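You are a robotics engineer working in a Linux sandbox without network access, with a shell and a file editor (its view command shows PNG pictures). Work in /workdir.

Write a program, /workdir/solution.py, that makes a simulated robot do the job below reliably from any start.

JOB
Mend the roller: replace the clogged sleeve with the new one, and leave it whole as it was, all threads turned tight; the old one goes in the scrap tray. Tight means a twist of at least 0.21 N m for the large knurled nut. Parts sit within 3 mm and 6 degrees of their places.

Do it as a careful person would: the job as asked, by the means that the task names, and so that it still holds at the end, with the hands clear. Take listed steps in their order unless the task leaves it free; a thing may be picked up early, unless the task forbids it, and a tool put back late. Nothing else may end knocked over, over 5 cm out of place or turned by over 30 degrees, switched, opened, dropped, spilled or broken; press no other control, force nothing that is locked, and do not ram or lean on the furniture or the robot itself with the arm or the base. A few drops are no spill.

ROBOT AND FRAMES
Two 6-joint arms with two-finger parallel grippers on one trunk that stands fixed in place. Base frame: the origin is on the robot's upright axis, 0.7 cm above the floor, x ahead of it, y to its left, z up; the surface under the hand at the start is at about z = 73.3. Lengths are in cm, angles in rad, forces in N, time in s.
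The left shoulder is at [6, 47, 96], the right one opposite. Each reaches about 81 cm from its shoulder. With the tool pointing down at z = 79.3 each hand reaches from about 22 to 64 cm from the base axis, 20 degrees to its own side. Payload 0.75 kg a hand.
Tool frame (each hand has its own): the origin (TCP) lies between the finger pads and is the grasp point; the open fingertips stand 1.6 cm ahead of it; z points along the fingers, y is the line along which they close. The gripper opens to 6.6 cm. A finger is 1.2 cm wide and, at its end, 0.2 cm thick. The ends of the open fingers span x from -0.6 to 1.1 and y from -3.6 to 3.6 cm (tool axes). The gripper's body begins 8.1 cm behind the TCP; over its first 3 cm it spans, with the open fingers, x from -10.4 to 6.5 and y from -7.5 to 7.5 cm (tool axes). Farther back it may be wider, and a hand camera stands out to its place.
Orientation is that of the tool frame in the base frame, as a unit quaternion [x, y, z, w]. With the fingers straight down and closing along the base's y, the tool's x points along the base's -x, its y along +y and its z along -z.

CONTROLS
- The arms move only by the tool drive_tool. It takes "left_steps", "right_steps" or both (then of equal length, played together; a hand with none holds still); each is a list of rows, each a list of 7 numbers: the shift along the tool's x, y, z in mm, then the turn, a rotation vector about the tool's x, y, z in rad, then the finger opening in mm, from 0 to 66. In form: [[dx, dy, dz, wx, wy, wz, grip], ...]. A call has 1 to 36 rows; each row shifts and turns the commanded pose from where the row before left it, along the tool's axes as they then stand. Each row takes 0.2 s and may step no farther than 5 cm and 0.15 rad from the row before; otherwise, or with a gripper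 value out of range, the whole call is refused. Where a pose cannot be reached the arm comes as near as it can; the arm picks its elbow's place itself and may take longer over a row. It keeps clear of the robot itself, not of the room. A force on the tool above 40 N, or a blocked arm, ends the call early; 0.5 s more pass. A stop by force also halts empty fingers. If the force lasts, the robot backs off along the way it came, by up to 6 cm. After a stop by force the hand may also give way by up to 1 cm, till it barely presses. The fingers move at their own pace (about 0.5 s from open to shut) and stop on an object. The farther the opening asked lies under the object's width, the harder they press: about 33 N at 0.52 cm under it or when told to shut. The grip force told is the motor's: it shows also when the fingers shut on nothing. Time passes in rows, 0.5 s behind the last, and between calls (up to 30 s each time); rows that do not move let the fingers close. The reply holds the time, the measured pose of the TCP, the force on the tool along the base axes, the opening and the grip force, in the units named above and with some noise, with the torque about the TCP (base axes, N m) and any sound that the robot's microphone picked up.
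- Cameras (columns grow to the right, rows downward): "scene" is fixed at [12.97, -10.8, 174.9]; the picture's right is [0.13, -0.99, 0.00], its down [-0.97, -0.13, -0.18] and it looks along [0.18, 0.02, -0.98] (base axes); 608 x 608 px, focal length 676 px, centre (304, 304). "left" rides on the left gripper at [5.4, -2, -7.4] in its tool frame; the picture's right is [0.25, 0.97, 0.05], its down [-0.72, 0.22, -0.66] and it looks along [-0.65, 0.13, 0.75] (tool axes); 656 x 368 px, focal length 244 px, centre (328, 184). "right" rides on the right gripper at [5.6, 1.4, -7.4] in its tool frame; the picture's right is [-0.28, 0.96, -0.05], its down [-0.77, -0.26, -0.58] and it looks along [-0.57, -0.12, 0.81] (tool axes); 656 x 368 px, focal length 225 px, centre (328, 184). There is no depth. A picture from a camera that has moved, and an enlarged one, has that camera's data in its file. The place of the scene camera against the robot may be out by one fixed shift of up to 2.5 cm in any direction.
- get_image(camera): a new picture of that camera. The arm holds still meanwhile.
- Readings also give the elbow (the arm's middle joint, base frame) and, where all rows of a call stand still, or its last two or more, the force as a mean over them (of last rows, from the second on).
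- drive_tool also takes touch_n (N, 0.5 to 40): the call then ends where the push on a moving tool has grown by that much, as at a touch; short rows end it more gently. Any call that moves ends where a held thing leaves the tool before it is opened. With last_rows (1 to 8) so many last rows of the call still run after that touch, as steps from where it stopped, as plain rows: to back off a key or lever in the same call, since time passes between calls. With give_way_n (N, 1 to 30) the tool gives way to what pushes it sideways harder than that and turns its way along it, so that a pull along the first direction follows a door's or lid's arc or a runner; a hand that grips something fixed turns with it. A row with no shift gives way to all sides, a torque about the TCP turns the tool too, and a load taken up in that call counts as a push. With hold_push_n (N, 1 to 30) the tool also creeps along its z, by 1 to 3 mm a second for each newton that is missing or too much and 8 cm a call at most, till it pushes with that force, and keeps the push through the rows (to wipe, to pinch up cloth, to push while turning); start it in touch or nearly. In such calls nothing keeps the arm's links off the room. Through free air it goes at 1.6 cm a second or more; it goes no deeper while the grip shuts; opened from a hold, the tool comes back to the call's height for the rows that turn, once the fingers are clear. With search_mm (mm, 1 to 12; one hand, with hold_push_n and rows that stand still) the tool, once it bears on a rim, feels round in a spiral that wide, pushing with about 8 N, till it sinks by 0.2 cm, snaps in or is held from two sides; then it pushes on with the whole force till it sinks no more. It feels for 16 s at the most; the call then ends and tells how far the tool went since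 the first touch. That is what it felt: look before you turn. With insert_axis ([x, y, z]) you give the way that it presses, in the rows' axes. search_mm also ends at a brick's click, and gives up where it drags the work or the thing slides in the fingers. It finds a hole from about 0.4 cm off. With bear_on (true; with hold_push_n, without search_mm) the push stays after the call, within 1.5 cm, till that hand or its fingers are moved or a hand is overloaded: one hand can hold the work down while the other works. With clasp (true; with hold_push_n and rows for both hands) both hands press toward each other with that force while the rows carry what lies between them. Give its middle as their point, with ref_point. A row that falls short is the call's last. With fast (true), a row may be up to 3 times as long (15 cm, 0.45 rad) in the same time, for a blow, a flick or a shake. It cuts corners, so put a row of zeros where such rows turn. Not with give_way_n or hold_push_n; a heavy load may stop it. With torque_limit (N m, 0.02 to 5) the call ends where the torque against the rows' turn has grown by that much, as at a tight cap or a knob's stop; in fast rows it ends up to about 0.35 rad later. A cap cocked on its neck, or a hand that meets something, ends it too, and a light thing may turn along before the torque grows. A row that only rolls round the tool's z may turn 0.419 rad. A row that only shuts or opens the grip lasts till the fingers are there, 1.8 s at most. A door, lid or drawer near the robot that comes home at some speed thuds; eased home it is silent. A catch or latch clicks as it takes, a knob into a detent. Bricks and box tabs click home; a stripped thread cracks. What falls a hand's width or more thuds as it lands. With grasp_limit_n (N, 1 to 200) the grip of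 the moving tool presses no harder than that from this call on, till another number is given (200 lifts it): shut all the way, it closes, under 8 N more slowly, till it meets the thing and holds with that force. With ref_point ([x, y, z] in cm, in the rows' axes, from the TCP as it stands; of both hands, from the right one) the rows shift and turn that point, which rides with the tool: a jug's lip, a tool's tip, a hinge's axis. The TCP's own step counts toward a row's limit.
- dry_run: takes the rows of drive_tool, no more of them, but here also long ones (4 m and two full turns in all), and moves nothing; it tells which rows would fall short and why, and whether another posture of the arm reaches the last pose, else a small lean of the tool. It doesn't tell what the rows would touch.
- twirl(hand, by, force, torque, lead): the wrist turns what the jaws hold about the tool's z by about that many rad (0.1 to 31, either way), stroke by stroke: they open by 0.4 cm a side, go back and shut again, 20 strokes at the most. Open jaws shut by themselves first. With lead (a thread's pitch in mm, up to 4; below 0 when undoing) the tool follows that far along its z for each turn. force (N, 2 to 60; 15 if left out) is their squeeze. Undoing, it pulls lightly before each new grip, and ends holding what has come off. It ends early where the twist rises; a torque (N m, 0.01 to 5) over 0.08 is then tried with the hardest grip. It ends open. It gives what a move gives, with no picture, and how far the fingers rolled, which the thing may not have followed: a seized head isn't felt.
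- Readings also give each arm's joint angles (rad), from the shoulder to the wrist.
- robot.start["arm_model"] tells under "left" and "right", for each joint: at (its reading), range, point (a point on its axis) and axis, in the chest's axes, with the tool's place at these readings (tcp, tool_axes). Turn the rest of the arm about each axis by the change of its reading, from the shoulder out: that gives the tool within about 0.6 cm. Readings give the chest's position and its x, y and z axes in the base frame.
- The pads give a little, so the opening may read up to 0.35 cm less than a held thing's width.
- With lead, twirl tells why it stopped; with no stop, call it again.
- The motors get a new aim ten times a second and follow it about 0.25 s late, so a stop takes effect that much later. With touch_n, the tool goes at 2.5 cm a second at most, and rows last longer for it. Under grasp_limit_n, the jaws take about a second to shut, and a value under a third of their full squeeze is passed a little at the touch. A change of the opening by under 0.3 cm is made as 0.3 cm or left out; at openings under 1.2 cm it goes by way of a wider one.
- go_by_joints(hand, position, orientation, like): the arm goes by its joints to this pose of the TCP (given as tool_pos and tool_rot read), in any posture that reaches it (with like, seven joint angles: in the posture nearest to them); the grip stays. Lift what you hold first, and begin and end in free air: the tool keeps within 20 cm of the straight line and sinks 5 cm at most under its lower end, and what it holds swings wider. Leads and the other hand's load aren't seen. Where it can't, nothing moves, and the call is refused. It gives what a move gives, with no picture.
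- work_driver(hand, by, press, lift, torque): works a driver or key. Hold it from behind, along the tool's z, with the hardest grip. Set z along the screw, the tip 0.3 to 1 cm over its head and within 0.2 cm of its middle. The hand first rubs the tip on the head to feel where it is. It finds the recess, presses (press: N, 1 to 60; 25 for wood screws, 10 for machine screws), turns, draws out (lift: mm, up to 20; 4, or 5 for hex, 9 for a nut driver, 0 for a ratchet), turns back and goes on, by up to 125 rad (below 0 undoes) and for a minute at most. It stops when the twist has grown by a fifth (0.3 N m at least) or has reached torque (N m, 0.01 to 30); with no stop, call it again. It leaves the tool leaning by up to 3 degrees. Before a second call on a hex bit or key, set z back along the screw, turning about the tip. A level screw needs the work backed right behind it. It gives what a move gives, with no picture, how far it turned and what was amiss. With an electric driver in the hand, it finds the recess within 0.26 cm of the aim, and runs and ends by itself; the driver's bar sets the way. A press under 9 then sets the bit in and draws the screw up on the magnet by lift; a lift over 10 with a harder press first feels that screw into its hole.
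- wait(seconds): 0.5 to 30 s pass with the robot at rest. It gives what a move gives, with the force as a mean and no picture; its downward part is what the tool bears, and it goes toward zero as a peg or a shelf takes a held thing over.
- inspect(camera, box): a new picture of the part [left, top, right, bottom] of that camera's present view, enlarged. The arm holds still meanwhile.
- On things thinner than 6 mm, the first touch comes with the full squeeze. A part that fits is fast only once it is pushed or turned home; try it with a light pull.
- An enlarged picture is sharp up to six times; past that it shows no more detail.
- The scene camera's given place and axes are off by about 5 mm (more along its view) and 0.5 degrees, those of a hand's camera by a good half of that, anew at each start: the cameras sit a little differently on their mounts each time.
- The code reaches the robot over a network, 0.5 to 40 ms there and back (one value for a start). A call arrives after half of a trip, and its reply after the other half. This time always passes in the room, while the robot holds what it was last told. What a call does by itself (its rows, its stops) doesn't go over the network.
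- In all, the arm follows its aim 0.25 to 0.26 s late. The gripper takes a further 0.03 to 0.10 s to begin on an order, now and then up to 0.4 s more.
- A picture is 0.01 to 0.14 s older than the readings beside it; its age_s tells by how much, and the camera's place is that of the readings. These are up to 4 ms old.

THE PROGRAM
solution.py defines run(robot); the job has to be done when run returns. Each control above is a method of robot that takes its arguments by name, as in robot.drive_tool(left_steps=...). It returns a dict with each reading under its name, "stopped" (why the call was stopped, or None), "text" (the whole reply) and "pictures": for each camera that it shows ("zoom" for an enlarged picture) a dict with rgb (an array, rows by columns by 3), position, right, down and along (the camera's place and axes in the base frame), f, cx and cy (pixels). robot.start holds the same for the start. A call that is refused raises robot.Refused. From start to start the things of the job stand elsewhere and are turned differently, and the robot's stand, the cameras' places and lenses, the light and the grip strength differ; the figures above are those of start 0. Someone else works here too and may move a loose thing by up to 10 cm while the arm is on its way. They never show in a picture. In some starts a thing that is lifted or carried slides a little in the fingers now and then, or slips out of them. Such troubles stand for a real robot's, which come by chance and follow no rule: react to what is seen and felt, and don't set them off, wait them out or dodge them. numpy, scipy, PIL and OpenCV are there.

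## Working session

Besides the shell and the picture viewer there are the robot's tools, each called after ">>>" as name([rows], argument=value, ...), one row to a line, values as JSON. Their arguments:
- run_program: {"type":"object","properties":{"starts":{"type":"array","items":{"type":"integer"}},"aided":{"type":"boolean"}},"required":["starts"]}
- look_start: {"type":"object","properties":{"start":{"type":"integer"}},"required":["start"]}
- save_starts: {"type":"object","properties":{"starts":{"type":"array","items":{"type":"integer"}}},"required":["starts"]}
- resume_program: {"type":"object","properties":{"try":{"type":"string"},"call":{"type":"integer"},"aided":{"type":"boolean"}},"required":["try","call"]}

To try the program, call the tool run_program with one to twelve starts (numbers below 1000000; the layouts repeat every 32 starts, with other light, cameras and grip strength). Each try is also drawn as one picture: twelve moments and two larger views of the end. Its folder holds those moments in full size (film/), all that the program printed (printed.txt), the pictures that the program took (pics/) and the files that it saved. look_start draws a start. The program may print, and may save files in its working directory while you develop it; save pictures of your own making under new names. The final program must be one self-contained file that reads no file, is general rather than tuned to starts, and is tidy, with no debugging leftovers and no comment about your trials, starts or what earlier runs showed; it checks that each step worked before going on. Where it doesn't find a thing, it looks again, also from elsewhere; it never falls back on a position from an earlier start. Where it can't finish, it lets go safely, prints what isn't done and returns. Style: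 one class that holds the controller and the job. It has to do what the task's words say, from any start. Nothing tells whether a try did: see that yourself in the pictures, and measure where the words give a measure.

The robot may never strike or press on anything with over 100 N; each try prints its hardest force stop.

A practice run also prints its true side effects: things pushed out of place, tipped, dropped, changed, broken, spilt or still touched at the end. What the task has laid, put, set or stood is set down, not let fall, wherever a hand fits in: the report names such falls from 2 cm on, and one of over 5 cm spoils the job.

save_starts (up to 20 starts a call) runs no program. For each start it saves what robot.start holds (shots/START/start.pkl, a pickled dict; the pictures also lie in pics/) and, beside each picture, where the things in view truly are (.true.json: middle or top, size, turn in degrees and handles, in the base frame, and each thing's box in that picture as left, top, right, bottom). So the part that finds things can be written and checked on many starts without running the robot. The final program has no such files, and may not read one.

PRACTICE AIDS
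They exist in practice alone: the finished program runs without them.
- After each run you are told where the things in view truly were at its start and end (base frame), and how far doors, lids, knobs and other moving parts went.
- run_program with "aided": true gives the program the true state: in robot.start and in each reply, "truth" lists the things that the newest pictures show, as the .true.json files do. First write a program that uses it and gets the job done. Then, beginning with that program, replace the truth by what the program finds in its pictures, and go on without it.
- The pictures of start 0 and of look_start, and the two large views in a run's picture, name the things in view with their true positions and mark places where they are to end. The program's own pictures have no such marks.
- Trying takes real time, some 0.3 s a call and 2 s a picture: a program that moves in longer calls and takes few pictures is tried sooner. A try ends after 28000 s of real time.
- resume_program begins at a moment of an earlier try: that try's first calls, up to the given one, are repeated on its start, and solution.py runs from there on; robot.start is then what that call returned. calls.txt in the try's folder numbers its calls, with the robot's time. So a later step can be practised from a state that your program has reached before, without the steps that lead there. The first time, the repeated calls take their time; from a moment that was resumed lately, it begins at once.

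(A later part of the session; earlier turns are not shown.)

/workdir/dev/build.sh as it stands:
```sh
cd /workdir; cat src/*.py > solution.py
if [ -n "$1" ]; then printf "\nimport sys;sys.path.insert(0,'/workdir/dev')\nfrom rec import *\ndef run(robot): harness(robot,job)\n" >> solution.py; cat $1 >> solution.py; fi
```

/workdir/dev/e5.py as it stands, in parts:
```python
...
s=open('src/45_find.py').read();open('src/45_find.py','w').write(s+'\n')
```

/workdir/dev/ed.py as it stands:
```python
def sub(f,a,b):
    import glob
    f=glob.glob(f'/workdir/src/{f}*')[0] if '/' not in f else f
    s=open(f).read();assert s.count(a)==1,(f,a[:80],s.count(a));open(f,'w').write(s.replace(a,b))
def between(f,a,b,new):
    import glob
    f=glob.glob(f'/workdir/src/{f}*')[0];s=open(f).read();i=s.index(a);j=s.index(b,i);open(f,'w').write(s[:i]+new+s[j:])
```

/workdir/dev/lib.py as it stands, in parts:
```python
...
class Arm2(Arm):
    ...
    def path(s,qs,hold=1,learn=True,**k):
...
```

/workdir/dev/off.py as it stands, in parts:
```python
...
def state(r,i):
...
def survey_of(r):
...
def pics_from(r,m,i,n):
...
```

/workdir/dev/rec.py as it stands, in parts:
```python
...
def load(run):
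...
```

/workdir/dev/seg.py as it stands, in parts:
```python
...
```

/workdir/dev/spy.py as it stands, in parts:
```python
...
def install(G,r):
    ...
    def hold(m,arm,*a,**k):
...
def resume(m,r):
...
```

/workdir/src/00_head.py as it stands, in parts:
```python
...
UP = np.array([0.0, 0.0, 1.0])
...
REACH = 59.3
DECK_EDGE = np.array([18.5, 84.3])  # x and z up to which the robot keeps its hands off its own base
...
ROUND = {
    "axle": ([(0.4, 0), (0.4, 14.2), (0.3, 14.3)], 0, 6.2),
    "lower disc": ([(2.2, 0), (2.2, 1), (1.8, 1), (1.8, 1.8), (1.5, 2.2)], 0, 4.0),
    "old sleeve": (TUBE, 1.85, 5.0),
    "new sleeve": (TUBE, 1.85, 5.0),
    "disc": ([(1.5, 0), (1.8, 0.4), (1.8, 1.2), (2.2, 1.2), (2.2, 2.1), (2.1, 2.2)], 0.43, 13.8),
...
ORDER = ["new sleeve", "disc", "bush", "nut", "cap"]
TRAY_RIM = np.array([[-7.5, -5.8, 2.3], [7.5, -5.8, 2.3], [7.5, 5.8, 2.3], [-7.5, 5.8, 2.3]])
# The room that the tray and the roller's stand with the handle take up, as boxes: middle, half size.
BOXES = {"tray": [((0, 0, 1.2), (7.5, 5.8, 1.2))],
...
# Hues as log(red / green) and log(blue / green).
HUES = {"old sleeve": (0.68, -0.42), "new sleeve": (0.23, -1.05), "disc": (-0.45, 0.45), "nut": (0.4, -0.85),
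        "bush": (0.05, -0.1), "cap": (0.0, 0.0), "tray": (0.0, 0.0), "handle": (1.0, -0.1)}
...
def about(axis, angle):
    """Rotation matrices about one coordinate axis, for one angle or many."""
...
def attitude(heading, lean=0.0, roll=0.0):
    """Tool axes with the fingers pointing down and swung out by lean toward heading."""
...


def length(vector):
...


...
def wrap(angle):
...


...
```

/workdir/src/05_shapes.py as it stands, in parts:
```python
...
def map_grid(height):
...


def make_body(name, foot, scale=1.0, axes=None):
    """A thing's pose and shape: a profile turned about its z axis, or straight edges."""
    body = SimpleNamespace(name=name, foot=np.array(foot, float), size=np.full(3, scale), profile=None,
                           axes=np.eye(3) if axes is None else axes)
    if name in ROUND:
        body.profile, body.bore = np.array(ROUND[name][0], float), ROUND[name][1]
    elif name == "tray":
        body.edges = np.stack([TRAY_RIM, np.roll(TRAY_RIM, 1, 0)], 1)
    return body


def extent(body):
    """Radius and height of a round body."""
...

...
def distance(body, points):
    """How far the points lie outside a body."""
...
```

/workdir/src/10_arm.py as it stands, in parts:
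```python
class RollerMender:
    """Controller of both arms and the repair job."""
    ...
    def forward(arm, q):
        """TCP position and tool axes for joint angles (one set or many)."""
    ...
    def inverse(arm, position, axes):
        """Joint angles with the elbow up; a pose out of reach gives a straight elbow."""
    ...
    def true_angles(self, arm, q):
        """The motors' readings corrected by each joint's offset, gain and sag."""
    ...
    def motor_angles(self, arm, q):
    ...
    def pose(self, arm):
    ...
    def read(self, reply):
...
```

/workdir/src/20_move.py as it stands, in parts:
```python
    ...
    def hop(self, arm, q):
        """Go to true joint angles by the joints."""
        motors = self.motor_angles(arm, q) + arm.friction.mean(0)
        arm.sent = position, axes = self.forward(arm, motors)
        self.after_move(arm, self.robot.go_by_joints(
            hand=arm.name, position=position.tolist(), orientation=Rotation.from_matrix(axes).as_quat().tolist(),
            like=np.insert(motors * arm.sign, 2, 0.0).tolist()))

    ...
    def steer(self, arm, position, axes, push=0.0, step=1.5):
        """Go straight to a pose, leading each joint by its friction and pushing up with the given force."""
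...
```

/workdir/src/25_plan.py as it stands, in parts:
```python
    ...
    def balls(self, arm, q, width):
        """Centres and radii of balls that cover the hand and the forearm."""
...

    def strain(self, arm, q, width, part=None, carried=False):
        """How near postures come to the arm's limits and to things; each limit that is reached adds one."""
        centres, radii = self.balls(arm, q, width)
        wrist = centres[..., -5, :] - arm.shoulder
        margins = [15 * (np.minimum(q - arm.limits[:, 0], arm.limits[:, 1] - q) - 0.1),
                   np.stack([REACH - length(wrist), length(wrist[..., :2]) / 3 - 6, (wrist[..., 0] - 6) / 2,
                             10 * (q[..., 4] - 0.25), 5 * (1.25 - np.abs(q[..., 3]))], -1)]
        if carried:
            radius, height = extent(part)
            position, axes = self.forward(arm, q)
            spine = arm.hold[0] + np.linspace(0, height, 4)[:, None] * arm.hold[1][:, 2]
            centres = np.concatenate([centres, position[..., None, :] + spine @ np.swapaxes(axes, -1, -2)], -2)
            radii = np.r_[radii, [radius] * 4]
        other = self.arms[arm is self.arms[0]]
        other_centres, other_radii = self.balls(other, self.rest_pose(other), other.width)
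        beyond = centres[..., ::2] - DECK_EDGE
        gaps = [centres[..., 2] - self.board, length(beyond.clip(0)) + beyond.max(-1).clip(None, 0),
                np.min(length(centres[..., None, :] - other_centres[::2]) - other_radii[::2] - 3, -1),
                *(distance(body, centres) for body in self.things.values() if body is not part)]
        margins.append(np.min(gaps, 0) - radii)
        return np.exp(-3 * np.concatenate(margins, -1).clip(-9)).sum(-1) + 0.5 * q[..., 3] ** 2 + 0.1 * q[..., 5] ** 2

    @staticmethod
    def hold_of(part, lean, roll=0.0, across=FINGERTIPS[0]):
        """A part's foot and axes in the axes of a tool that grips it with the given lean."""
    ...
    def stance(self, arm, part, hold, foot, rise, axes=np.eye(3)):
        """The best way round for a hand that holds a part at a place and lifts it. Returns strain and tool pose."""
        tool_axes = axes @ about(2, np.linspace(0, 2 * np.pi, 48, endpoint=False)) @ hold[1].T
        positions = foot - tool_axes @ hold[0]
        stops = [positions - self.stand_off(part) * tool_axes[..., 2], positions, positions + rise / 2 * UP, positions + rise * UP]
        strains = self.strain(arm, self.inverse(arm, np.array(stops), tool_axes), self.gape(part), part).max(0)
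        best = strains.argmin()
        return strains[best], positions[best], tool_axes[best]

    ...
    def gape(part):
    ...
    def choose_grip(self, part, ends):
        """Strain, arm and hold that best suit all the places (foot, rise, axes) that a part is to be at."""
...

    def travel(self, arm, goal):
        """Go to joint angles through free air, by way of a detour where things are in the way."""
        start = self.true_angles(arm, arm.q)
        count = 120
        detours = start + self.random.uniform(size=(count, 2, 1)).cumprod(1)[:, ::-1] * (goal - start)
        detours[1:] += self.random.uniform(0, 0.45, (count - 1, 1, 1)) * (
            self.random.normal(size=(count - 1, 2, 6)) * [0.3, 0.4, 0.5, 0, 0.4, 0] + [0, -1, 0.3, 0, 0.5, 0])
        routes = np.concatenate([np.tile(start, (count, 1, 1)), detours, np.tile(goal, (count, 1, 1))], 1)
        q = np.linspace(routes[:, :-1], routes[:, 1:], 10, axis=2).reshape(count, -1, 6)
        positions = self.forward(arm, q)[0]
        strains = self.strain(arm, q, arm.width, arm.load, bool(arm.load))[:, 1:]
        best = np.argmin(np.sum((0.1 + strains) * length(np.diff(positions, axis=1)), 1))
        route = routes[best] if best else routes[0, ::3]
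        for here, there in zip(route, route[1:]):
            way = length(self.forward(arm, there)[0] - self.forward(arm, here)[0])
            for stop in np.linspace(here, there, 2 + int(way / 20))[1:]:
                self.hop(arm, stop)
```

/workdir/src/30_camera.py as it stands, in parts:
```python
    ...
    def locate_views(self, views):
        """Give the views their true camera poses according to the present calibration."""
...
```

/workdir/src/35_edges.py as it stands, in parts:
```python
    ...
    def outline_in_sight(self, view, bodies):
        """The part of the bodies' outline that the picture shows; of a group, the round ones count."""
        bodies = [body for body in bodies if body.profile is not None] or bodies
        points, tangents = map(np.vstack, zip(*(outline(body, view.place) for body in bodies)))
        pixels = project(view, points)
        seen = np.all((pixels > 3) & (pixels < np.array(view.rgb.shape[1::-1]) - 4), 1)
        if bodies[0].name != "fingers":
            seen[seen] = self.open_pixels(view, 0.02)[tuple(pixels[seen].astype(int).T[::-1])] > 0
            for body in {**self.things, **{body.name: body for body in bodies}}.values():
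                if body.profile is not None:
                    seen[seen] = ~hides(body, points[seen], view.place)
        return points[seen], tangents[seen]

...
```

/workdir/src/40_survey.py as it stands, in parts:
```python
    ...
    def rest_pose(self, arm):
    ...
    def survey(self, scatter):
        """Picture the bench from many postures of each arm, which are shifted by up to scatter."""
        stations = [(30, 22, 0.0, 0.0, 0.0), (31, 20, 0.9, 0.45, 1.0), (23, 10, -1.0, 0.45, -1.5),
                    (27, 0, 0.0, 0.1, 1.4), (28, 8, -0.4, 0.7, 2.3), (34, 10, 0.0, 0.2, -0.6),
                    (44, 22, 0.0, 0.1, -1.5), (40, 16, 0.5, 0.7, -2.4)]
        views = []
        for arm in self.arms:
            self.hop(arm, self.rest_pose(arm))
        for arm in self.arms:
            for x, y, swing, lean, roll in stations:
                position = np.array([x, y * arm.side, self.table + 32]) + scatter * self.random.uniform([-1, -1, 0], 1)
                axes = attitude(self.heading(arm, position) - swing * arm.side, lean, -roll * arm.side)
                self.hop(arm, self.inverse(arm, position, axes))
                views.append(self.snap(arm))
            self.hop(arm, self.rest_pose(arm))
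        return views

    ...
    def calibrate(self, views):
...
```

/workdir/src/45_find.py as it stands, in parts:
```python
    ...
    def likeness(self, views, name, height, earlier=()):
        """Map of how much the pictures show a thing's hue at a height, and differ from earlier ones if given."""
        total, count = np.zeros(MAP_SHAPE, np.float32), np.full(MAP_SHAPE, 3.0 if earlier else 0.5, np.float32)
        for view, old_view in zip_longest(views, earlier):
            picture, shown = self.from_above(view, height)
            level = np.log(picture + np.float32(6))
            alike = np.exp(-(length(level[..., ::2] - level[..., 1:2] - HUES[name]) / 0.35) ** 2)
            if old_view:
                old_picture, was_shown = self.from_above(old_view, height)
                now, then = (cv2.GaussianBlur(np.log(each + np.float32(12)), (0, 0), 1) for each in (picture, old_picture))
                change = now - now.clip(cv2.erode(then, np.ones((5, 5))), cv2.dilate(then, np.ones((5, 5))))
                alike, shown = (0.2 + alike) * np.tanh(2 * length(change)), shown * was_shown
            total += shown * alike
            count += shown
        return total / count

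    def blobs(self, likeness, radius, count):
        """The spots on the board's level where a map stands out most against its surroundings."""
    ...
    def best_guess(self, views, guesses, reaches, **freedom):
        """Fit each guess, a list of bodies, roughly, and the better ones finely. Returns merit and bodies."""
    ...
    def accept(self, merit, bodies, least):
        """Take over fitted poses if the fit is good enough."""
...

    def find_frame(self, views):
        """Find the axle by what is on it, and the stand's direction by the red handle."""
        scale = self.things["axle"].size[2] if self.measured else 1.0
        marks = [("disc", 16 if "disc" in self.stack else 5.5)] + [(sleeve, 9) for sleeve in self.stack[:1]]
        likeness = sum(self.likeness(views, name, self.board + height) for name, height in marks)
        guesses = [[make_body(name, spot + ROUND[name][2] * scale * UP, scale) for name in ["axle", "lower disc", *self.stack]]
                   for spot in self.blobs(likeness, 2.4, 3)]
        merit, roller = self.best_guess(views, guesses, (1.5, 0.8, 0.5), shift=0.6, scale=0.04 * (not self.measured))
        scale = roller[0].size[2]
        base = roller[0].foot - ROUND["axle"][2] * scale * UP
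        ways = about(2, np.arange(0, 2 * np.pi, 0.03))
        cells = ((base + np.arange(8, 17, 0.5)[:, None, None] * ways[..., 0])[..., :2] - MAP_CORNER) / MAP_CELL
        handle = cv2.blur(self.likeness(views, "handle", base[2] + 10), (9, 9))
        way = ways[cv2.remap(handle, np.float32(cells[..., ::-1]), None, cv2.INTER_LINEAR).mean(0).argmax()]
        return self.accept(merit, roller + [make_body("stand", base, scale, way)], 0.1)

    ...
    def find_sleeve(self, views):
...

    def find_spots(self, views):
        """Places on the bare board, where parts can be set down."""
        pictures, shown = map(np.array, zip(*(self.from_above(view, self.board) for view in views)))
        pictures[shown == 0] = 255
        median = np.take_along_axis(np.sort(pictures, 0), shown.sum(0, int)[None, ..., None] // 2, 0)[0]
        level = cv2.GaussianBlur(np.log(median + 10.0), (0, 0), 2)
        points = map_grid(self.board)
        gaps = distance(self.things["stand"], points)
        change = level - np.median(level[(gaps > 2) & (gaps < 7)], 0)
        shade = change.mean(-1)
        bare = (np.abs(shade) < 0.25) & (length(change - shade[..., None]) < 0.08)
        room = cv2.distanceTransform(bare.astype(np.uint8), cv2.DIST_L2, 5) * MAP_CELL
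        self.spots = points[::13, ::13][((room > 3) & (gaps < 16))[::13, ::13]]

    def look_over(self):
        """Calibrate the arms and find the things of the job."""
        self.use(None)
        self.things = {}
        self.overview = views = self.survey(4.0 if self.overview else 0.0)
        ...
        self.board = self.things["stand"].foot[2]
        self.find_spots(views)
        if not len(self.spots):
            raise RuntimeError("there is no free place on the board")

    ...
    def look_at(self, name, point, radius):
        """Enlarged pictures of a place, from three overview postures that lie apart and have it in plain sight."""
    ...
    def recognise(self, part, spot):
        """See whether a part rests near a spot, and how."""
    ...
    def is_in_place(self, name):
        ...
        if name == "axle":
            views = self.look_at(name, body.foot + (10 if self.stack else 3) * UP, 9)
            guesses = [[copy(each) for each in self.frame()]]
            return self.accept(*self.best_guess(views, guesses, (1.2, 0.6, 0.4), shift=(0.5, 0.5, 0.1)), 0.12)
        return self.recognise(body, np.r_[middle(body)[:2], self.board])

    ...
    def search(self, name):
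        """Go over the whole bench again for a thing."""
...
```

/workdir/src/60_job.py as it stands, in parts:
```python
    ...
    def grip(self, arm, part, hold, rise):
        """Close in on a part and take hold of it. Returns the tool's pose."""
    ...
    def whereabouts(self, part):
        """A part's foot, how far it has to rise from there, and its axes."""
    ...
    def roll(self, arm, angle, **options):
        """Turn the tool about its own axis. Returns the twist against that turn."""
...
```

View /workdir/dev/m.png

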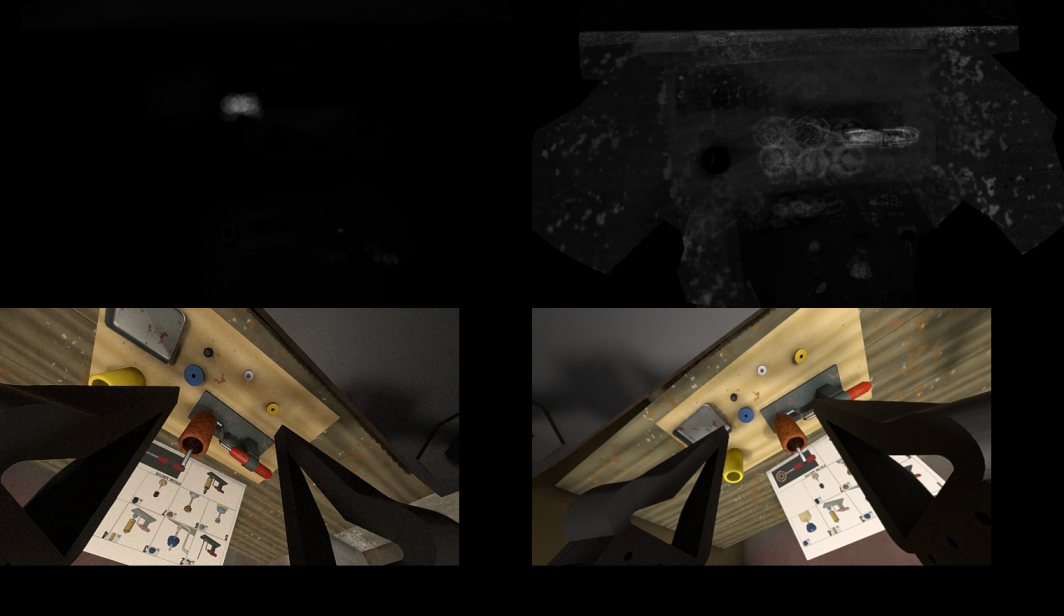

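```bash
cd /workdir && export OMP_NUM_THREADS=1 OPENBLAS_NUM_THREADS=1 && cat > dev/e6.py <<'E'
import sys,glob,re;sys.path.insert(0,'dev')
from ed import *
between('00','TRAY_RIM','# The room that','''# Level rectangles: half length, half width, height.
RIMS = {"tray": (7.5, 5.8, 2.3), "board": (28.5, 16.4, 0.0)}
''')
sub('05','''    elif name == "tray":
        body.edges = np.stack([TRAY_RIM, np.roll(TRAY_RIM, 1, 0)], 1)
''','''    elif name in RIMS:
        corners = np.array([[-1, -1, 1], [1, -1, 1], [1, 1, 1], [-1, 1, 1]]) * RIMS[name]
        body.edges = np.stack([corners, np.roll(corners, 1, 0)], 1)
''')
sub('00','(0.23, -1.05)','(0.2, -1.5)')
sub('45','''np.exp(-(length(level[..., ::2] - level[..., 1:2] - HUES[name]) / 0.35) ** 2)''','''np.exp(-length((level[..., ::2] - level[..., 1:2] - HUES[name]) / leeway) ** 2)''')
sub('45','''        for view, old_view in zip_longest''','''        leeway = np.maximum(0.35, np.abs(HUES[name]) / 2)
        for view, old_view in zip_longest''')
sub('40','(28, 8, -0.4, 0.7, 2.3)','(28, 8, -0.4, 0.7, 2.0)')
sub('40','(40, 16, 0.5, 0.7, -2.4)','(40, 16, 0.5, 0.7, -1.85)')
sub('20','''        motors = self.motor_angles(arm, q) + arm.friction.mean(0)
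''','''        motors = np.clip(self.motor_angles(arm, q) + arm.friction.mean(0), *(arm.limits + [0.04, -0.04]).T)
''')
between('45','    def find_frame','        scale = roller[0]','''    def find_frame(self, views):
        """Find the axle by the colours on it or around its last place, and the stand's direction by the red handle."""
        if self.measured:
            spots = [self.things["stand"].foot + [x, y, 0] for x, y in product(np.linspace(-10, 10, 9), repeat=2)]
        else:
            spots = self.blobs(self.likeness(views, "disc", self.board + 16)
                               + self.likeness(views, "old sleeve", self.board + 9), 2.4, 4)
        merit, roller = self.best_guess(views, self.rollers(spots), (1.8, 0.8, 0.5), scale=0.04 * (not self.measured),
                                        shift=(0.8, 0.8, 0.1 if self.measured else 0.6))
''')
sub('45','    def find_frame','''    def rollers(self, spots):
        """Guesses of the roller standing at the spots, with and without a sleeve that is in doubt."""
        scale = self.things["axle"].size[2] if self.things else 1.0
        stacks = [self.stack] + [[name] for name in self.doubtful if "sleeve" in name and not self.stack]
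        return [[make_body(name, spot + ROUND[name][2] * scale * UP, scale) for name in ["axle", "lower disc", *stack]]
                for spot, stack in product(spots, stacks)]

    def find_frame''')
between('45','    def find_spots','    def look_over','''    def find_spots(self, views):
        """Find the board's outline around the stand, and places well inside it where parts can be set down."""
        stand = self.things["stand"]
        guesses = [[make_body("board", stand.foot + stand.axes @ [x, y, 0], axes=about(2, yaw) @ stand.axes)]
                   for x, y, yaw in product((-4, 0), np.linspace(-7.5, 7.5, 6), np.linspace(-0.3, 0.3, 5))]
        merit, (board,) = self.best_guess(views, guesses, (3.5, 2.0, 1.0), shift=(1.5, 1.5, 0), spin=0.05 * UP,
                                          scale=0.03, stretch=0.03)
        points = map_grid(self.board)[::13, ::13].reshape(-1, 3)
        inside = np.min((RIMS["board"] * board.size - np.abs((points - board.foot) @ board.axes))[:, :2], 1)
        self.spots = points[(inside > 4) & (distance(stand, points) < 16) & (merit > 0.1)]
        return merit, board

''')
between('45','''            views = self.look_at(name, body.foot + (10 if''','        return self.recognise(body','''            stand, views = self.things["stand"], self.look_at(name, body.foot + (10 if self.stack else 4) * UP, 9)
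            merit, roller = self.best_guess(views, self.rollers([stand.foot]), (1.2, 0.6, 0.4), shift=(0.5, 0.5, 0.1))
            base = np.r_[roller[0].foot[:2], stand.foot[2]]
            return self.accept(merit, roller + [make_body("stand", base, stand.size[2], stand.axes)], 0.12)
''')
sub('35','''            for body in {**self.things, **{body.name: body for body in bodies}}.values():
''','''            sure = [body for body in self.things.values() if body.name not in self.doubtful]
            for body in {body.name: body for body in sure + bodies}.values():
''')
E
python3 dev/e6.py && cat > dev/c8.py <<'E'
exec(open('dev/off.py').read())
for d in sorted(sum((glob.glob(f'runs/{a}') for a in sys.argv[1:]),[])):
    r=d[5:];m,V,T=survey_of(r)
    if r=='031_start43':
        for a in m.arms:a.flaws=a.flaws*0;a.camera_turn=a.camera_turn*0
        m.locate_views(V);m.calibrate(V)
    t=time.time();c=lambda n:np.array(T[n]['centre'])
    rank=lambda S,p:np.argmin(length((np.array(list(S))-p)[:,:2]))
    ok=m.find_frame(V);off=m.things['axle'].foot-c('clogged sleeve');st=m.things['stand']
    dd=c('paint roller frame')-c('clogged sleeve');ey=np.degrees(wrap(np.arctan2(st.axes[1,0],st.axes[0,0])-np.arctan2(dd[1],dd[0])))
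    Lk=sum(m.likeness(V,'new sleeve',m.board+h) for h in(3,8))
    o=f"{r} {ok} yaw{ey:.0f} new rank {rank(m.blobs(Lk,2.7,5),c('new sleeve')+off)}"
    m.find_sleeve(V);m.board=st.foot[2];t=time.time();merit,b=m.find_spots(V);o+=' board %.2f n%d %.0fs'%(merit,len(m.spots),time.time()-t)
    if 'roller job board' in T:
        B=T['roller job board'];o+=' e%s size%s yaw %.1f'%((b.foot-off-B['centre'])[:2].round(1),(2*np.array(RIMS['board'])*b.size-B['size'])[:2].round(1),np.degrees(wrap(2*(np.arctan2(b.axes[1,0],b.axes[0,0])-np.radians(B['yaw']))))/2)
    print(o,flush=True)
E
(python3 dev/c8.py '028*' 030_start1[234] > /tmp/a.txt 2>&1 &  python3 dev/c8.py '031*' '030_start1[6-9]' 030_start20 > /tmp/b.txt 2>&1; wait); cat /tmp/a.txt /tmp/b.txt
```

```text
028_start0 True yaw1 new rank 0 board 0.40 n252 4s e[-0.1  0. ] size[-0.3 -0.3] yaw 0.2
028_start1 True yaw1 new rank 0 board 0.39 n269 4s e[-0.2 -0.1] size[-0.1 -0.1] yaw 0.0
028_start10 True yaw0 new rank 0 board 0.40 n250 4s e[-0.3 -0. ] size[-0.1 -0.2] yaw -0.7
028_start11 True yaw1 new rank 0 board 0.30 n259 4s e[1. 0.] size[-0.2 -2.2] yaw 0.9
028_start2 True yaw2 new rank 0 board 0.43 n244 4s e[1.3 0.2] size[-0.7 -2.8] yaw 0.4
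028_start4 True yaw2 new rank 0 board 0.50 n298 4s e[-0.1 -0. ] size[-0.1 -0. ] yaw 0.8
028_start5 True yaw1 new rank 0 board 0.31 n268 4s e[-1.6 -0.1] size[-0.2  2.8] yaw -0.9
028_start6 True yaw1 new rank 0 board 0.48 n251 5s e[-0.1 -0.1] size[-0.  -0.1] yaw -0.2
028_start7 True yaw1 new rank 0 board 0.41 n263 4s e[-0.1  0.1] size[-0.2 -0.2] yaw 0.9
028_start8 True yaw2 new rank 0 board 0.45 n250 4s e[ 1.3 -0.2] size[ 0.1 -2.7] yaw 0.3
030_start12 True yaw1 new rank 0 board 0.51 n290 4s e[-0.1  0.1] size[ 0.1 -0. ] yaw -0.5
030_start13 True yaw4 new rank 0 board 0.43 n250 4s e[ 0.2 -0.2] size[-0.8 -0.5] yaw 0.1
030_start14 True yaw1 new rank 0 board 0.35 n253 4s e[-0.2 -2.4] size[-5.4 -0.4] yaw 0.3
030_start16 True yaw-3 new rank 0 board 0.53 n293 4s e[-0.  -0.1] size[-0.1 -0.1] yaw -0.8
030_start17 True yaw-1 new rank 0 board 0.45 n269 4s e[-0. -0.] size[-0.1 -0.2] yaw -0.0
030_start18 True yaw1 new rank 0 board 0.47 n275 4s e[-0.1 -0.1] size[-0.3 -0.3] yaw 0.6
030_start19 True yaw2 new rank 0 board 0.37 n285 4s e[-0.   1.8] size[ 4.1 -0.2] yaw 0.9
030_start20 True yaw0 new rank 0 board 0.49 n272 4s e[-0. -0.] size[-0.3 -0.2] yaw 1.1
031_start43 True yaw1 new rank 0 board 0.41 n261 4s e[ 1. -0.] size[-0.1 -2.1] yaw 0.8
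031_start44 True yaw1 new rank 0 board 0.50 n287 4s e[-0.1  0.1] size[-0.1 -0.2] yaw -0.6
031_start45 True yaw0 new rank 0 board 0.45 n259 4s e[-0. -0.] size[-0.4 -0.2] yaw 0.2
031_start46 True yaw1 new rank 0 board 0.46 n285 4s e[ 0.1 -0.2] size[-0.5 -0.3] yaw 0.3
031_start47 True yaw-1 new rank 0 board 0.34 n281 4s e[-1.1  0.1] size[-0.7  1.6] yaw -0.1
031_start48 True yaw-1 new rank 0 board 0.47 n286 5s e[-0.1 -0.3] size[-0.6 -0.2] yaw -0.6
031_start49 True yaw-1 new rank 0 board 0.42 n269 4s e[-0. -0.] size[-0.2 -0.2] yaw -0.1
031_start50 True yaw1 new rank 0 board 0.42 n269 4s e[-0.1 -0.2] size[-0.7 -0.4] yaw 0.4
031_start51 True yaw0 new rank 0 board 0.50 n259 4s e[-0.1 -0.2] size[-0.1 -0.2] yaw 1.0
031_start52 True yaw0 new rank 0 board 0.49 n271 4s e[-0. -0.] size[-0.4 -0.2] yaw 1.2
```

```bash
cd /workdir && export OMP_NUM_THREADS=1 OPENBLAS_NUM_THREADS=1 && cat > dev/e7.py <<'E'
import sys,glob,re;sys.path.insert(0,'dev')
from ed import *
between('45','    def find_spots','    def look_over','''    def find_board(self, views):
        """Find the outline of the board under the stand, and places well inside it for setting parts down."""
        stand = self.things["stand"]
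        freedom = dict(shift=(1.5, 1.5, 0), spin=0.05 * UP, scale=0.03, stretch=0.03)
        guesses = [[make_body("board", stand.foot + stand.axes @ [x, y, 0], axes=about(2, yaw) @ stand.axes)]
                   for x, y, yaw in product((-4, 0), np.linspace(-7.5, 7.5, 6), np.linspace(-0.3, 0.3, 5))]
        merit, (board,) = self.best_guess(views, guesses, (3.5, 2.0, 1.0), **freedom)
        for way, side in product(np.eye(3)[:2], (-1, 1)):
            guesses = [[make_body("board", board.foot + side * step * board.axes @ way,
                                  board.size + step * way / (way @ RIMS["board"]), board.axes)]
                       for step in np.linspace(-3, 3, 13)]
            merit, (board,) = self.best_guess(views, guesses, (1.0,), **freedom)
        points = map_grid(self.board)[::13, ::13].reshape(-1, 3)
        inside = np.min((RIMS["board"] * board.size - np.abs((points - board.foot) @ board.axes))[:, :2], 1)
        self.spots = points[(inside > 4) & (distance(stand, points) < 16) & (merit > 0.1)]
        return merit, board

''')
sub('45','self.find_spots(views)','self.find_board(views)')
sub('45','"there is no free place on the board"','"the board is not in sight"')
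E
python3 dev/e7.py; sed -i 's/find_spots/find_board/' dev/c8.py
(python3 dev/c8.py 028_start11 028_start2 028_start5 028_start8 028_start0 > /tmp/a.txt 2>&1 &  python3 dev/c8.py 030_start14 030_start19 031_start43 031_start47 031_start46 > /tmp/b.txt 2>&1; wait); cat /tmp/a.txt /tmp/b.txt
```

```text
028_start0 True yaw1 new rank 0 board 0.40 n252 8s e[-0.1  0. ] size[-0.3 -0.3] yaw 0.2
028_start11 True yaw1 new rank 0 board 0.29 n250 8s e[1.5 0.1] size[-0.2 -3.4] yaw 0.9
028_start2 True yaw2 new rank 0 board 0.43 n244 7s e[1.3 0.2] size[-0.6 -2.8] yaw 0.4
028_start5 True yaw1 new rank 0 board 0.43 n245 7s e[-0.1 -0.1] size[-0.2 -0.2] yaw -1.0
028_start8 True yaw2 new rank 0 board 0.45 n242 7s e[ 1.8 -0.2] size[ 0.1 -3.6] yaw 0.3
030_start14 True yaw1 new rank 0 board 0.44 n284 8s e[ 0.  -0.1] size[-0.7 -0.4] yaw 0.3
030_start19 True yaw2 new rank 0 board 0.44 n258 8s e[-0.1 -0.2] size[-0.  -0.2] yaw 0.9
031_start43 True yaw1 new rank 0 board 0.41 n246 6s e[1.8 0.1] size[-0.1 -3.6] yaw 0.8
031_start46 True yaw1 new rank 0 board 0.44 n285 7s e[ 0.1 -0.2] size[-0.6 -0.3] yaw 0.3
031_start47 True yaw-1 new rank 0 board 0.44 n261 7s e[-0.   0.1] size[-0.7 -0.5] yaw 0.0
```

```bash
cd /workdir && python3 dev/seg.py 031_start44 68 200 'tip cap' | grep -v -E "accept.*axle" | cut -c1-170; python3 - <<'E'
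import pickle,numpy as np
L=pickle.load(open('runs/031_start44/log.pkl','rb'))
for i in range(80,108):
    n,k,d=L[i];T={t['name']:t for t in d.get('truth') or []};f=T.get('paint roller frame') or T.get('clogged sleeve')
    print(i,np.round(np.sum(k.get('right_steps',[[0]*7]),0)[:3],1),d.get('right_tool_pos'),d.get('right_wrist_force'),[(T[x]['centre'],T[x]['tilt']) for x in('black tip cap','clogged sleeve') if x in T])
E
```

```text
>park cap #68 
 choose_grip cap (([44.67 -8.26 92.97] 2.07)) =(0.08 right ([0.44 0. 1.81])) #68+0 
 settle right [44.71 -8.24 96.6 ] 0.15 = #72+3 e[-0.4 -0.7 -2.4] F[-0. 0. -5.] w6.59 
 settle right [44.88 -8.12 95.47] = #77+3 e[ 0.2 0.4 -1.3] F[ 2. 2. -2.] w3.31 
 press right [44.88 -8.12 94.87] 5 =0.01 #80+2 e[-0.5 0.3 0.1] F[6. 6. 2.] w3.31 
 shut_fingers right cap = #82+2 w1.61 33N 
 press right [44.88 -8.12 96.07] 30 =0.08 #84+15 e[-3.1 4.8 -0.8] F[ -1. 1. -20.] w1.61 [([44.7, -7.2, 95.0], 3)]
 press right [44.88 -8.12 96.07] 5 =0.45 #101+3 e[-0.5 -2.7 -4.5] F[ 1. 0. -10.] w1.61 [([45.0, -8.0, 94.6], 2)]
park RAISED the cap does not come off 
>free_hand #105 [([45.2, -8.7, 94.0], 1)]
>locate cap #137 
 >is_on_axle cap #137 
 accept 0.48 (cap) 0.17 =True #150+0 d[ 0.6 0.1 -0.4] 
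>park cap #150 
 choose_grip cap (([44.94 -9.31 93.03] 2.07)) =(0.08 right ([0.44 0. 1.81])) #150+0 
 settle right [44.94 -9.26 96.58] 0.15 = #156+1 e[0. 1.3 1.1] F[-1. 1. 3.] w6.59 
 settle right [45.09 -9.16 95.45] = #159+1 e[-0.7 0.1 -0.6] F[-0. 2. 3.] w3.31 
 press right [45.09 -9.16 94.85] 5 =-0.45 #160+2 e[-0.3 -0.1 -4.5] F[10. 9. 2.] w3.31 
 settle right [45.09 -9.16 95.15] = #162+1 e[-0.4 -0.1 0.4] F[ 0. 1. -5.] w3.31 
 press right [45.09 -9.16 94.85] 5 =-0.37 #163+1 e[-0.4 0.1 -3.7] F[9. 9. 2.] w3.31 
 shut_fingers right cap = #164+2 w1.60 33N 
 ! 182 234.9 heard: pop 
 press right [45.09 -9.16 96.05] 30 =-2.45 #166+17 e[ 6.4 1.5 24.5] F[ 2. 1. -6.] w1.54 [([45.9, -8.6, 98.0], 1)]
 press right [45.09 -9.16 96.92] 12.50 =-0.23 #183+4 e[-0. -0.7 -2.3] F[12. 10. 0.] w1.54 [([45.3, -8.9, 96.2], 3)]
 accept 0.40 (cap) 0.15 =True #189+0 d[-0.5 -1. 0.6] 
 check_hold right = #187+2 d[ 1.2 -0.1 -0.5] tilt[-0. 3.4 -0.1] 
 choose_spot right =[ 45.15 -19.95 74.05] #189+0 
 accept 0.55 (cap) 0.15 =True #194+0 d[0.1 0. 0.1] [([46.0, -19.0, 80.4], 2)]
 check_hold right = #192+2 d[-0.2 -0.2 0.3] tilt[-0. -0.1 -0. ] 
 settle right [ 45.32 -19.78 77.13] 0.20 = #194+1 e[-0. 0. 1.1] F[0. 2. 4.] w1.54 [([45.6, -19.4, 76.7], 1)]
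80 [ 2.6 -0.3  7.8] [44.92, -7.1, 95.39] [5.0, 3.5, 1.7] [([45.0, -7.7, 93.9], 0), ([45.0, -7.7, 83.8], 0)]
81 [ 0.2 -0.1  1.7] [44.89, -7.09, 95.17] [6.2, 6.2, 2.0] [([45.0, -7.7, 93.9], 0), ([45.0, -7.7, 83.8], 0)]
82 [0. 0. 0.] [44.89, -7.09, 95.17] [2.1, 1.1, 1.1] [([45.0, -7.7, 93.9], 0), ([45.0, -7.7, 83.8], 0)]
83 [0. 0. 0.] [44.89, -7.09, 95.17] [2.4, 3.2, 1.4] [([45.0, -7.7, 93.9], 0), ([45.0, -7.7, 83.8], 0)]
84 [ -3.   -2.7 -14.3] [44.81, -7.16, 95.2] [-13.1, -9.9, -15.3] [([44.9, -7.7, 94.0], 0), ([45.0, -7.7, 83.8], 0)]
85 [-0.8  2.8  2.9] [44.86, -7.14, 95.19] [-12.7, -13.1, -13.3] [([45.0, -7.7, 94.0], 0), ([45.0, -7.7, 83.8], 0)]
86 [ -2.7   0.2 -11.1] [44.87, -7.14, 95.2] [-3.8, -5.1, -15.5] [([45.0, -7.7, 94.0], 0), ([45.0, -7.7, 83.8], 0)]
87 [-3.3 -0.1 -4.1] [44.89, -7.13, 95.21] [-2.2, -2.1, -14.8] [([45.0, -7.7, 94.0], 0), ([45.0, -7.7, 83.8], 0)]
88 [-0.9 -2.5 -4.2] [44.82, -6.76, 95.66] [7.7, 10.1, -9.2] [([45.0, -7.3, 94.4], 1), ([45.0, -7.6, 84.2], 1)]
89 [ 2.  -0.6 -0.4] [44.7, -6.83, 95.63] [-4.5, -1.3, -18.9] [([44.8, -7.4, 94.4], 1), ([44.8, -7.6, 84.2], 1)]
90 [-1.7  0.  -3.7] [44.52, -6.73, 95.8] [-4.9, -3.2, -18.3] [([44.7, -7.3, 94.5], 1), ([44.7, -7.6, 84.4], 2)]
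91 [1.5 0.  2.3] [44.55, -6.73, 95.8] [-6.2, -2.5, -17.6] [([44.7, -7.3, 94.5], 2), ([44.7, -7.6, 84.4], 2)]
92 [-1.6  0.1 -4. ] [44.53, -6.74, 95.8] [-6.3, -3.6, -19.9] [([44.7, -7.3, 94.5], 2), ([44.7, -7.7, 84.4], 2)]
93 [-1.7  0.  -4. ] [44.42, -6.69, 95.92] [-10.1, -7.3, -23.6] [([44.6, -7.2, 94.7], 2), ([44.6, -7.6, 84.5], 2)]
94 [ 0.7 -0.1  2.7] [44.43, -6.68, 95.92] [0.1, 3.1, -16.8] [([44.6, -7.2, 94.7], 2), ([44.6, -7.6, 84.5], 2)]
95 [-1.7  0.1 -4. ] [44.6, -6.67, 95.99] [12.2, 15.7, -12.1] [([44.7, -7.2, 94.7], 2), ([44.8, -7.6, 84.5], 2)]
96 [-0.9  0.  -4.6] [44.6, -6.61, 96.21] [7.9, 10.2, -17.0] [([44.7, -7.2, 94.9], 2), ([44.8, -7.7, 84.8], 3)]
97 [4.9 0.1 7.2] [44.63, -6.84, 95.99] [16.0, 17.4, -9.0] [([44.8, -7.4, 94.7], 3), ([44.8, -7.9, 84.6], 3)]
98 [-5.6 -0.1 -7.4] [44.61, -6.64, 96.29] [-0.6, 1.0, -19.7] [([44.7, -7.2, 95.0], 3), ([44.8, -7.8, 84.8], 3)]
99 [ 7.8 -0.2 23.1] [45.64, -7.7, 95.37] [5.5, 2.2, -8.8] [([45.8, -8.3, 94.1], 1), ([45.8, -8.4, 83.9], 0)]
100 [-13.4   7.  -38.6] [45.61, -7.2, 95.92] [17.0, 15.8, -18.1] [([45.7, -7.8, 94.6], 1), ([45.8, -8.1, 84.4], 2)]
101 [20.3 -0.5 38.6] [44.76, -7.43, 95.89] [-13.7, -15.3, -16.3] [([44.9, -8.0, 94.6], 2), ([44.9, -8.4, 84.4], 2)]
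102 [-3.2  0.3 -4. ] [44.79, -7.41, 95.91] [-13.4, -13.5, -16.7] [([44.9, -8.0, 94.6], 2), ([44.9, -8.4, 84.5], 2)]
103 [-1.7  0.  -4.2] [44.89, -7.39, 95.9] [1.1, 0.1, -9.7] [([45.0, -8.0, 94.6], 2), ([45.0, -8.4, 84.5], 2)]
104 [ 8.4 -0.1 22.3] [45.17, -8.07, 95.19] [10.5, 6.1, 5.5] [([45.2, -8.7, 94.0], 1), ([45.2, -8.8, 83.8], 0)]
105 [  5.9 -11.3   3.9] [45.16, -8.11, 95.18] [0.0, -1.2, -1.5] [([45.2, -8.7, 93.9], 1), ([45.2, -8.8, 83.8], 0)]
106 [0. 0. 0.] [45.2, -8.2, 95.2] [1.2, 1.0, -1.3] [([45.2, -8.8, 93.9], 0), ([45.2, -8.8, 83.8], 0)]
107 [ -1.9  -0.2 -46.9] [44.94, -8.48, 98.88] [0.9, 0.8, -5.3] [([45.2, -8.8, 93.9], 0), ([45.2, -8.8, 83.8], 0)]
```

```bash
cd /workdir && python3 - <<'E'
import pickle,numpy as np,glob,re
for d in sorted(glob.glob('runs/028*')+glob.glob('runs/03[01]*')):
    t=open(d+'/out.txt').read();m=re.search(r'press (\w+) \[.*?\] 30 =(\S+) #(\d+)\+(\d+).*F(\[.*?\])',t);L=pickle.load(open(d+'/log.pkl','rb'))
    a,i,n=m[1],int(m[3]),int(m[4]);p=int(re.search(r'! (\d+) \S+ heard: pop',t)[1])
    S=[[(x['centre'],x['tilt']) for x in L[j][2].get('truth') or [] if x['name']=='clogged sleeve'] for j in range(i-1,p+5)];S=[s[0] for s in S if s]
    print(d[5:],a[0],'n',n,'pop at',p-i+1,'Fz',[round(L[j][2][a+'_wrist_force'][2]) for j in range(i,min(p,i+22))][-8:],'maxtilt',max(s[1] for s in S),'moved %.1f'%np.linalg.norm(np.subtract(S[0][0],S[-1][0])),'top %.1f'%S[0][0][2])
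E
```

```text
028_start0 r n 6 pop at 6 Fz [-12, -14, -16, -16, -14] maxtilt 0 moved 0.2 top 83.9
028_start1 l n 8 pop at 7 Fz [-10, -13, -17, -10, -10, -14] maxtilt 1 moved 0.1 top 84.5
028_start10 l n 6 pop at 6 Fz [1, 0, -6, -12, -14] maxtilt 0 moved 0.0 top 85.9
028_start11 l n 6 pop at 6 Fz [-12, -14, -9, -16, -20] maxtilt 0 moved 0.0 top 85.1
028_start2 l n 15 pop at 15 Fz [-2, -4, -12, -13, -19, -23, -13, -21] maxtilt 1 moved 0.2 top 84.7
028_start4 r n 11 pop at 11 Fz [-13, -12, -12, -11, -10, -19, -17, -20] maxtilt 1 moved 0.1 top 85.1
028_start5 l n 13 pop at 13 Fz [-18, -19, -19, -19, -18, -19, -23, -25] maxtilt 1 moved 0.0 top 84.8
028_start6 l n 4 pop at 3 Fz [-7, -12] maxtilt 0 moved 0.0 top 85.0
028_start7 r n 8 pop at 7 Fz [1, -4, 0, 1, -9, -11] maxtilt 0 moved 0.0 top 84.2
028_start8 l n 7 pop at 2 Fz [0] maxtilt 0 moved 0.0 top 85.7
030_start12 r n 8 pop at 4 Fz [-8, -10, -14] maxtilt 0 moved 0.1 top 83.8
030_start13 l n 7 pop at 7 Fz [-2, -10, -12, -11, -19, -20] maxtilt 0 moved 0.0 top 85.1
030_start14 l n 5 pop at 4 Fz [-5, -10, -18] maxtilt 0 moved 0.1 top 85.1
030_start16 l n 8 pop at 8 Fz [-12, -10, -5, -7, -12, -13, -18] maxtilt 0 moved 0.0 top 86.3
030_start17 l n 6 pop at 5 Fz [-1, 1, -6, -11] maxtilt 0 moved 0.0 top 85.1
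030_start18 l n 16 pop at 16 Fz [-20, -18, -22, -19, -26, -18, -18, -24] maxtilt 2 moved 0.5 top 84.2
030_start19 l n 9 pop at 9 Fz [0, 0, -6, -15, -14, -13, -14, -19] maxtilt 0 moved 0.0 top 86.4
030_start20 l n 5 pop at 4 Fz [-6, -13, -18] maxtilt 0 moved 0.1 top 85.9
031_start43 l n 7 pop at 7 Fz [-6, -14, -15, -17, -14, -16] maxtilt 0 moved 0.1 top 85.1
031_start44 r n 15 pop at 99 Fz [-20, -9, -18, -16, -17, -10, 6, -2] maxtilt 4 moved 2.1 top 83.8
031_start45 l n 6 pop at 5 Fz [-9, -8, -14, -20] maxtilt 0 moved 0.0 top 85.1
031_start46 l n 10 pop at 10 Fz [1, -3, -6, -8, -12, -18, -13, -21] maxtilt 0 moved 0.0 top 85.1
031_start47 r n 5 pop at 5 Fz [-5, -9, -9, -17] maxtilt 0 moved 0.0 top 86.0
031_start48 l n 9 pop at 9 Fz [-5, -10, -7, -10, -14, -9, -16, -15] maxtilt 0 moved 0.1 top 86.3
031_start49 l n 12 pop at 12 Fz [-17, -20, -20, -21, -26, -17, -26, -22] maxtilt 0 moved 0.1 top 85.1
031_start50 l n 9 pop at 9 Fz [-3, -3, -1, -6, -8, -14, -18, -20] maxtilt 0 moved 0.1 top 84.2
031_start51 l n 9 pop at 9 Fz [-1, -10, -9, -16, -10, -8, -14, -13] maxtilt 0 moved 0.1 top 86.4
031_start52 l n 7 pop at 2 Fz [-9] maxtilt 0 moved 0.0 top 85.9
```

```bash
cd /workdir && export OMP_NUM_THREADS=1 OPENBLAS_NUM_THREADS=1 && cat > dev/e8.py <<'E'
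import sys,glob,re;sys.path.insert(0,'dev')
from ed import *
between('45','        inside = np.min(','    def look_over','''        local = ((points - board.foot) @ board.axes)[:, :2]
        inside = np.all(np.abs(local) < (RIMS["board"] * board.size)[:2] - 4, 1)
        off_leaflet = local[:, 1] * np.sign(board.foot @ board.axes[:, 1]) < 6
        self.spots = points[inside & off_leaflet & (distance(stand, points) < 16) & (merit > 0.1)]

''')
between('25','    def strain(','    @staticmethod\n    def hold_of','''    def clearances(self, arm, q, width, part=None, carried=False):
        """How far each ball of the hand and its load lies from the board, the robot and the other things."""
        centres, radii = self.balls(arm, q, width)
        if carried:
            radius, height = extent(part)
            position, axes = self.forward(arm, q)
            spine = arm.hold[0] + np.linspace(0, height, 4)[:, None] * arm.hold[1][:, 2]
            centres = np.concatenate([centres, position[..., None, :] + spine @ np.swapaxes(axes, -1, -2)], -2)
            radii = np.r_[radii, [radius] * 4]
        other = self.arms[arm is self.arms[0]]
        other_centres, other_radii = self.balls(other, self.rest_pose(other), other.width)
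        beyond = centres[..., ::2] - DECK_EDGE
        gaps = [centres[..., 2] - self.board, length(beyond.clip(0)) + beyond.max(-1).clip(None, 0),
                np.min(length(centres[..., None, :] - other_centres[::2]) - other_radii[::2] - 3, -1),
                *(distance(body, centres) for body in self.things.values() if body is not part)]
        return np.min(gaps, 0) - radii

    def strain(self, arm, q, clearances):
        """How near postures come to the arm's limits and to things; each limit that is reached adds one."""
        position, axes = self.forward(arm, q)
        wrist = position - arm.tool * axes[..., 2] - arm.shoulder
        margins = [clearances, 15 * (np.minimum(q - arm.limits[:, 0], arm.limits[:, 1] - q) - 0.1),
                   np.stack([REACH - length(wrist), length(wrist[..., :2]) / 3 - 6, (wrist[..., 0] - 6) / 2,
                             10 * (q[..., 4] - 0.25), 5 * (1.25 - np.abs(q[..., 3]))], -1)]
        return np.exp(-3 * np.concatenate(margins, -1).clip(-9)).sum(-1) + 0.5 * q[..., 3] ** 2 + 0.1 * q[..., 5] ** 2

''')
sub('25','''        strains = self.strain(arm, self.inverse(arm, np.array(stops), tool_axes), self.gape(part), part).max(0)
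''','''        q = self.inverse(arm, np.array(stops), tool_axes)
        strains = self.strain(arm, q, self.clearances(arm, q, self.gape(part), part)).max(0)
''')
s=open('src/25_plan.py').read();open('src/25_plan.py','w').write(s[:s.index('    def travel')]+'''    def route(self, arm, goal):
        """Joint angles along a curve that gives things a wide berth, with each step's length and clearance."""
        shares, powers = np.linspace(0, 1, 41)[:, None], np.arange(4)
        curve = [1, 3, 3, 1] * shares ** powers * (1 - shares) ** powers[::-1]
        knots = np.linspace(self.true_angles(arm, arm.q), goal, 4)
        for width, lift in ((0.8, 1), (0.4, 0), (0.2, 0)):
            tried = np.tile(knots, (50, 1, 1))
            detours = self.random.normal(lift * np.array([0, -1, 0.3, 0, 0.5, 0]), [0.3, 0.5, 0.5, 0.1, 0.4, 0], (50, 2, 6))
            tried[:, 1:3] += np.linspace(0, width, 50)[:, None, None] * detours
            q = curve @ tried
            steps = length(np.diff(self.balls(arm, q, arm.width)[0], axis=1)).max(-1)
            room = self.clearances(arm, q[:, 1:], arm.width, arm.load, bool(arm.load))
            costs = 0.1 + self.strain(arm, q[:, 1:], room) + 3 * np.exp(-0.7 * room.min(-1))
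            best = np.sum(costs * steps, 1).argmin()
            knots = tried[best]
        return q[best, 1:], steps[best], room[best].min(-1)

    def travel(self, arm, goal):
        """Go to joint angles through free air; near things in short hops, as the joints trail in long ones."""
        q, steps, room = self.route(arm, goal)
        progress = np.cumsum(steps / np.clip(2.5 * room, 4, 22))
        for mark in np.linspace(0, progress[-1], 2 + int(progress[-1]))[1:-1]:
            self.hop(arm, q[np.searchsorted(progress, mark)])
        self.hop(arm, goal)

''')
E
python3 dev/e8.py && cat > dev/c9.py <<'E'
exec(open('dev/off.py').read())
r='031_start52';m=state(r,402);a=m.arms[0];print('tool',a.tool)
def hop(arm,q):print(m.forward(arm,q)[0],m.clearances(arm,q,6.6).min().round(1))
m.hop=hop
for g in (m.rest_pose(a),m.true_angles(a,m.overview[4].q),m.true_angles(a,a.q),m.inverse(a,np.array([29,13,81.]),attitude(-.9,.2))):
    t=time.time();m.travel(a,g);print('t',time.time()-t,m.route(a,g)[2].min())
m=state(r,418);V,T=pics_from(r,m,438,16);t=time.time();ac=m.accept
m.accept=lambda me,b,l:print(me,[x.name for x in b],b[0].foot,b[-1].axes[:2,0])
m.find_frame(V);print(time.time()-t,T['clogged sleeve']['centre'])
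m=state('028_start6',564);V,T=pics_from('028_start6',m,581,16);m.things['stand']=m.things.pop('plate');m.things['stand'].name='stand';print(m.stack,m.doubtful,m.things['axle'].foot)
m.things['stand'].foot+=[3.7,-6.2,0];m.accept=lambda me,b,l:print(me,[x.name for x in b],b[0].foot,b[-1].axes[:2,0]);m.find_frame(V)
E
python3 dev/c9.py
```

```text
tool 19.974869211086208
[32.56 -4.6  87.1 ] 2.0
[31.34 -2.   91.64] 3.7
[31.05  4.83 99.36] 7.8
[ 32.98  19.11 108.59] 15.8
[ 33.05  35.91 114.25] 25.6
[ 30.    50.98 114.  ] 30.7
t 0.3174607753753662 0.9623748519708384
[34.72 -7.02 86.75] 1.3
[34.51 -7.3  90.99] 2.8
[ 32.87  -5.95 104.29] 9.0
[ 28.81   2.35 116.28] 18.7
[ 28.46   9.1  105.54] 12.2
t 0.2705860137939453 0.7038585632491525
[34.79 -6.37 82.16] 0.7
t 0.26569604873657227 0.6718888778309258
[29.97 -6.38 84.34] 3.9
[23.7   0.71 91.8 ] 7.0
[26.82 12.06 87.3 ] 5.0
[29. 13. 81.] 2.3
t 0.26202893257141113 1.735186959573078
0.21975617 ['axle', 'lower disc', 'old sleeve', 'stand'] [41.24  2.16 81.99] [-0.02  1.  ]
22.692511796951294 [41.0, 1.7, 85.9]
[] ['new sleeve'] [36.14  3.72 80.9 ]
0.19183203598149118 ['axle', 'lower disc', 'stand'] [36.12  3.73 81.02] [0.04 1.  ]
```

```bash
cd /workdir && cat > dev/j3.py <<'E'
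def job(r):
    import spy
    spy.install(globals(),r)
    m=RollerMender(r);spy.resume(m,r);cap=m.things['cap']
    _,arm,hold=m.choose_grip(cap,[m.whereabouts(cap)])
    position,axes=m.grip(arm,cap,hold,2)
    def show(x):
        T=r.truth;print(x,(m.pose(arm)[0]-position).round(1),arm.force,T['clogged sleeve']['centre'],T['clogged sleeve']['tilt'],m.sounds,file=r.so)
    for f in np.arange(5,50,3):
        m.steer(arm,position+.2*UP,axes,f,step=9);show(f)
        if m.sounds or m.pose(arm)[0][2]-position[2]>2.8:break
E
sh dev/build.sh dev/j3.py
```

```text
(no output)
```

>>> resume_program(try="031_start44", call=67, aided=true)

```text
start 44: the program ran to its end; ended at 115 s after 0 calls; force stops 0; side effects: none; picture: runs/032_start44/film.png
truly, at the start (base frame, cm): blue end disc middle [45.0, -7.7, 79.1], turned -84.0 degrees; new sleeve middle [48.4, -32.2, 79.0], turned -174.0 degrees; blue end disc middle [45.0, -7.7, 88.5], turned -84.0 degrees; steel bush middle [45.0, -7.7, 90.1], turned -84.0 degrees; large knurled nut middle [45.0, -7.7, 91.7], turned -84.0 degrees; black tip cap middle [45.0, -7.7, 93.9], turned -84.0 degrees; clogged sleeve middle [45.0, -7.7, 83.8], turned -84.0 degrees; scrap top [30.6, -27.1, 74.6], turned 84.0 degrees; paint roller frame middle [44.3, -0.3, 84.0], turned -84.0 degrees; scrap tray middle [30.6, -27.1, 75.4], turned 84.0 degrees; roller job board middle [40.9, -8.3, 73.8], turned -96.0 degrees
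truly, at the end (base frame, cm): new sleeve middle [48.4, -32.2, 79.0], turned -174.0 degrees; blue end disc middle [45.0, -7.7, 88.5], turned -84.0 degrees; steel bush middle [45.0, -7.7, 90.1], turned -84.0 degrees; large knurled nut middle [45.0, -7.7, 91.7], turned -84.0 degrees; black tip cap middle [45.0, -7.7, 93.9], turned -84.0 degrees; clogged sleeve middle [45.0, -7.7, 83.8], turned -84.0 degrees; scrap top [30.6, -27.1, 74.6], turned 84.0 degrees; paint roller frame middle [44.3, -0.3, 84.0], turned -84.0 degrees; roller job board middle [40.9, -8.3, 73.8], turned -96.0 degrees; scrap tray middle [30.6, -27.1, 75.4], turned 84.0 degrees; roller leaflet middle [76.1, -2.3, 86.6], turned -86.0 degrees
CRASH
```

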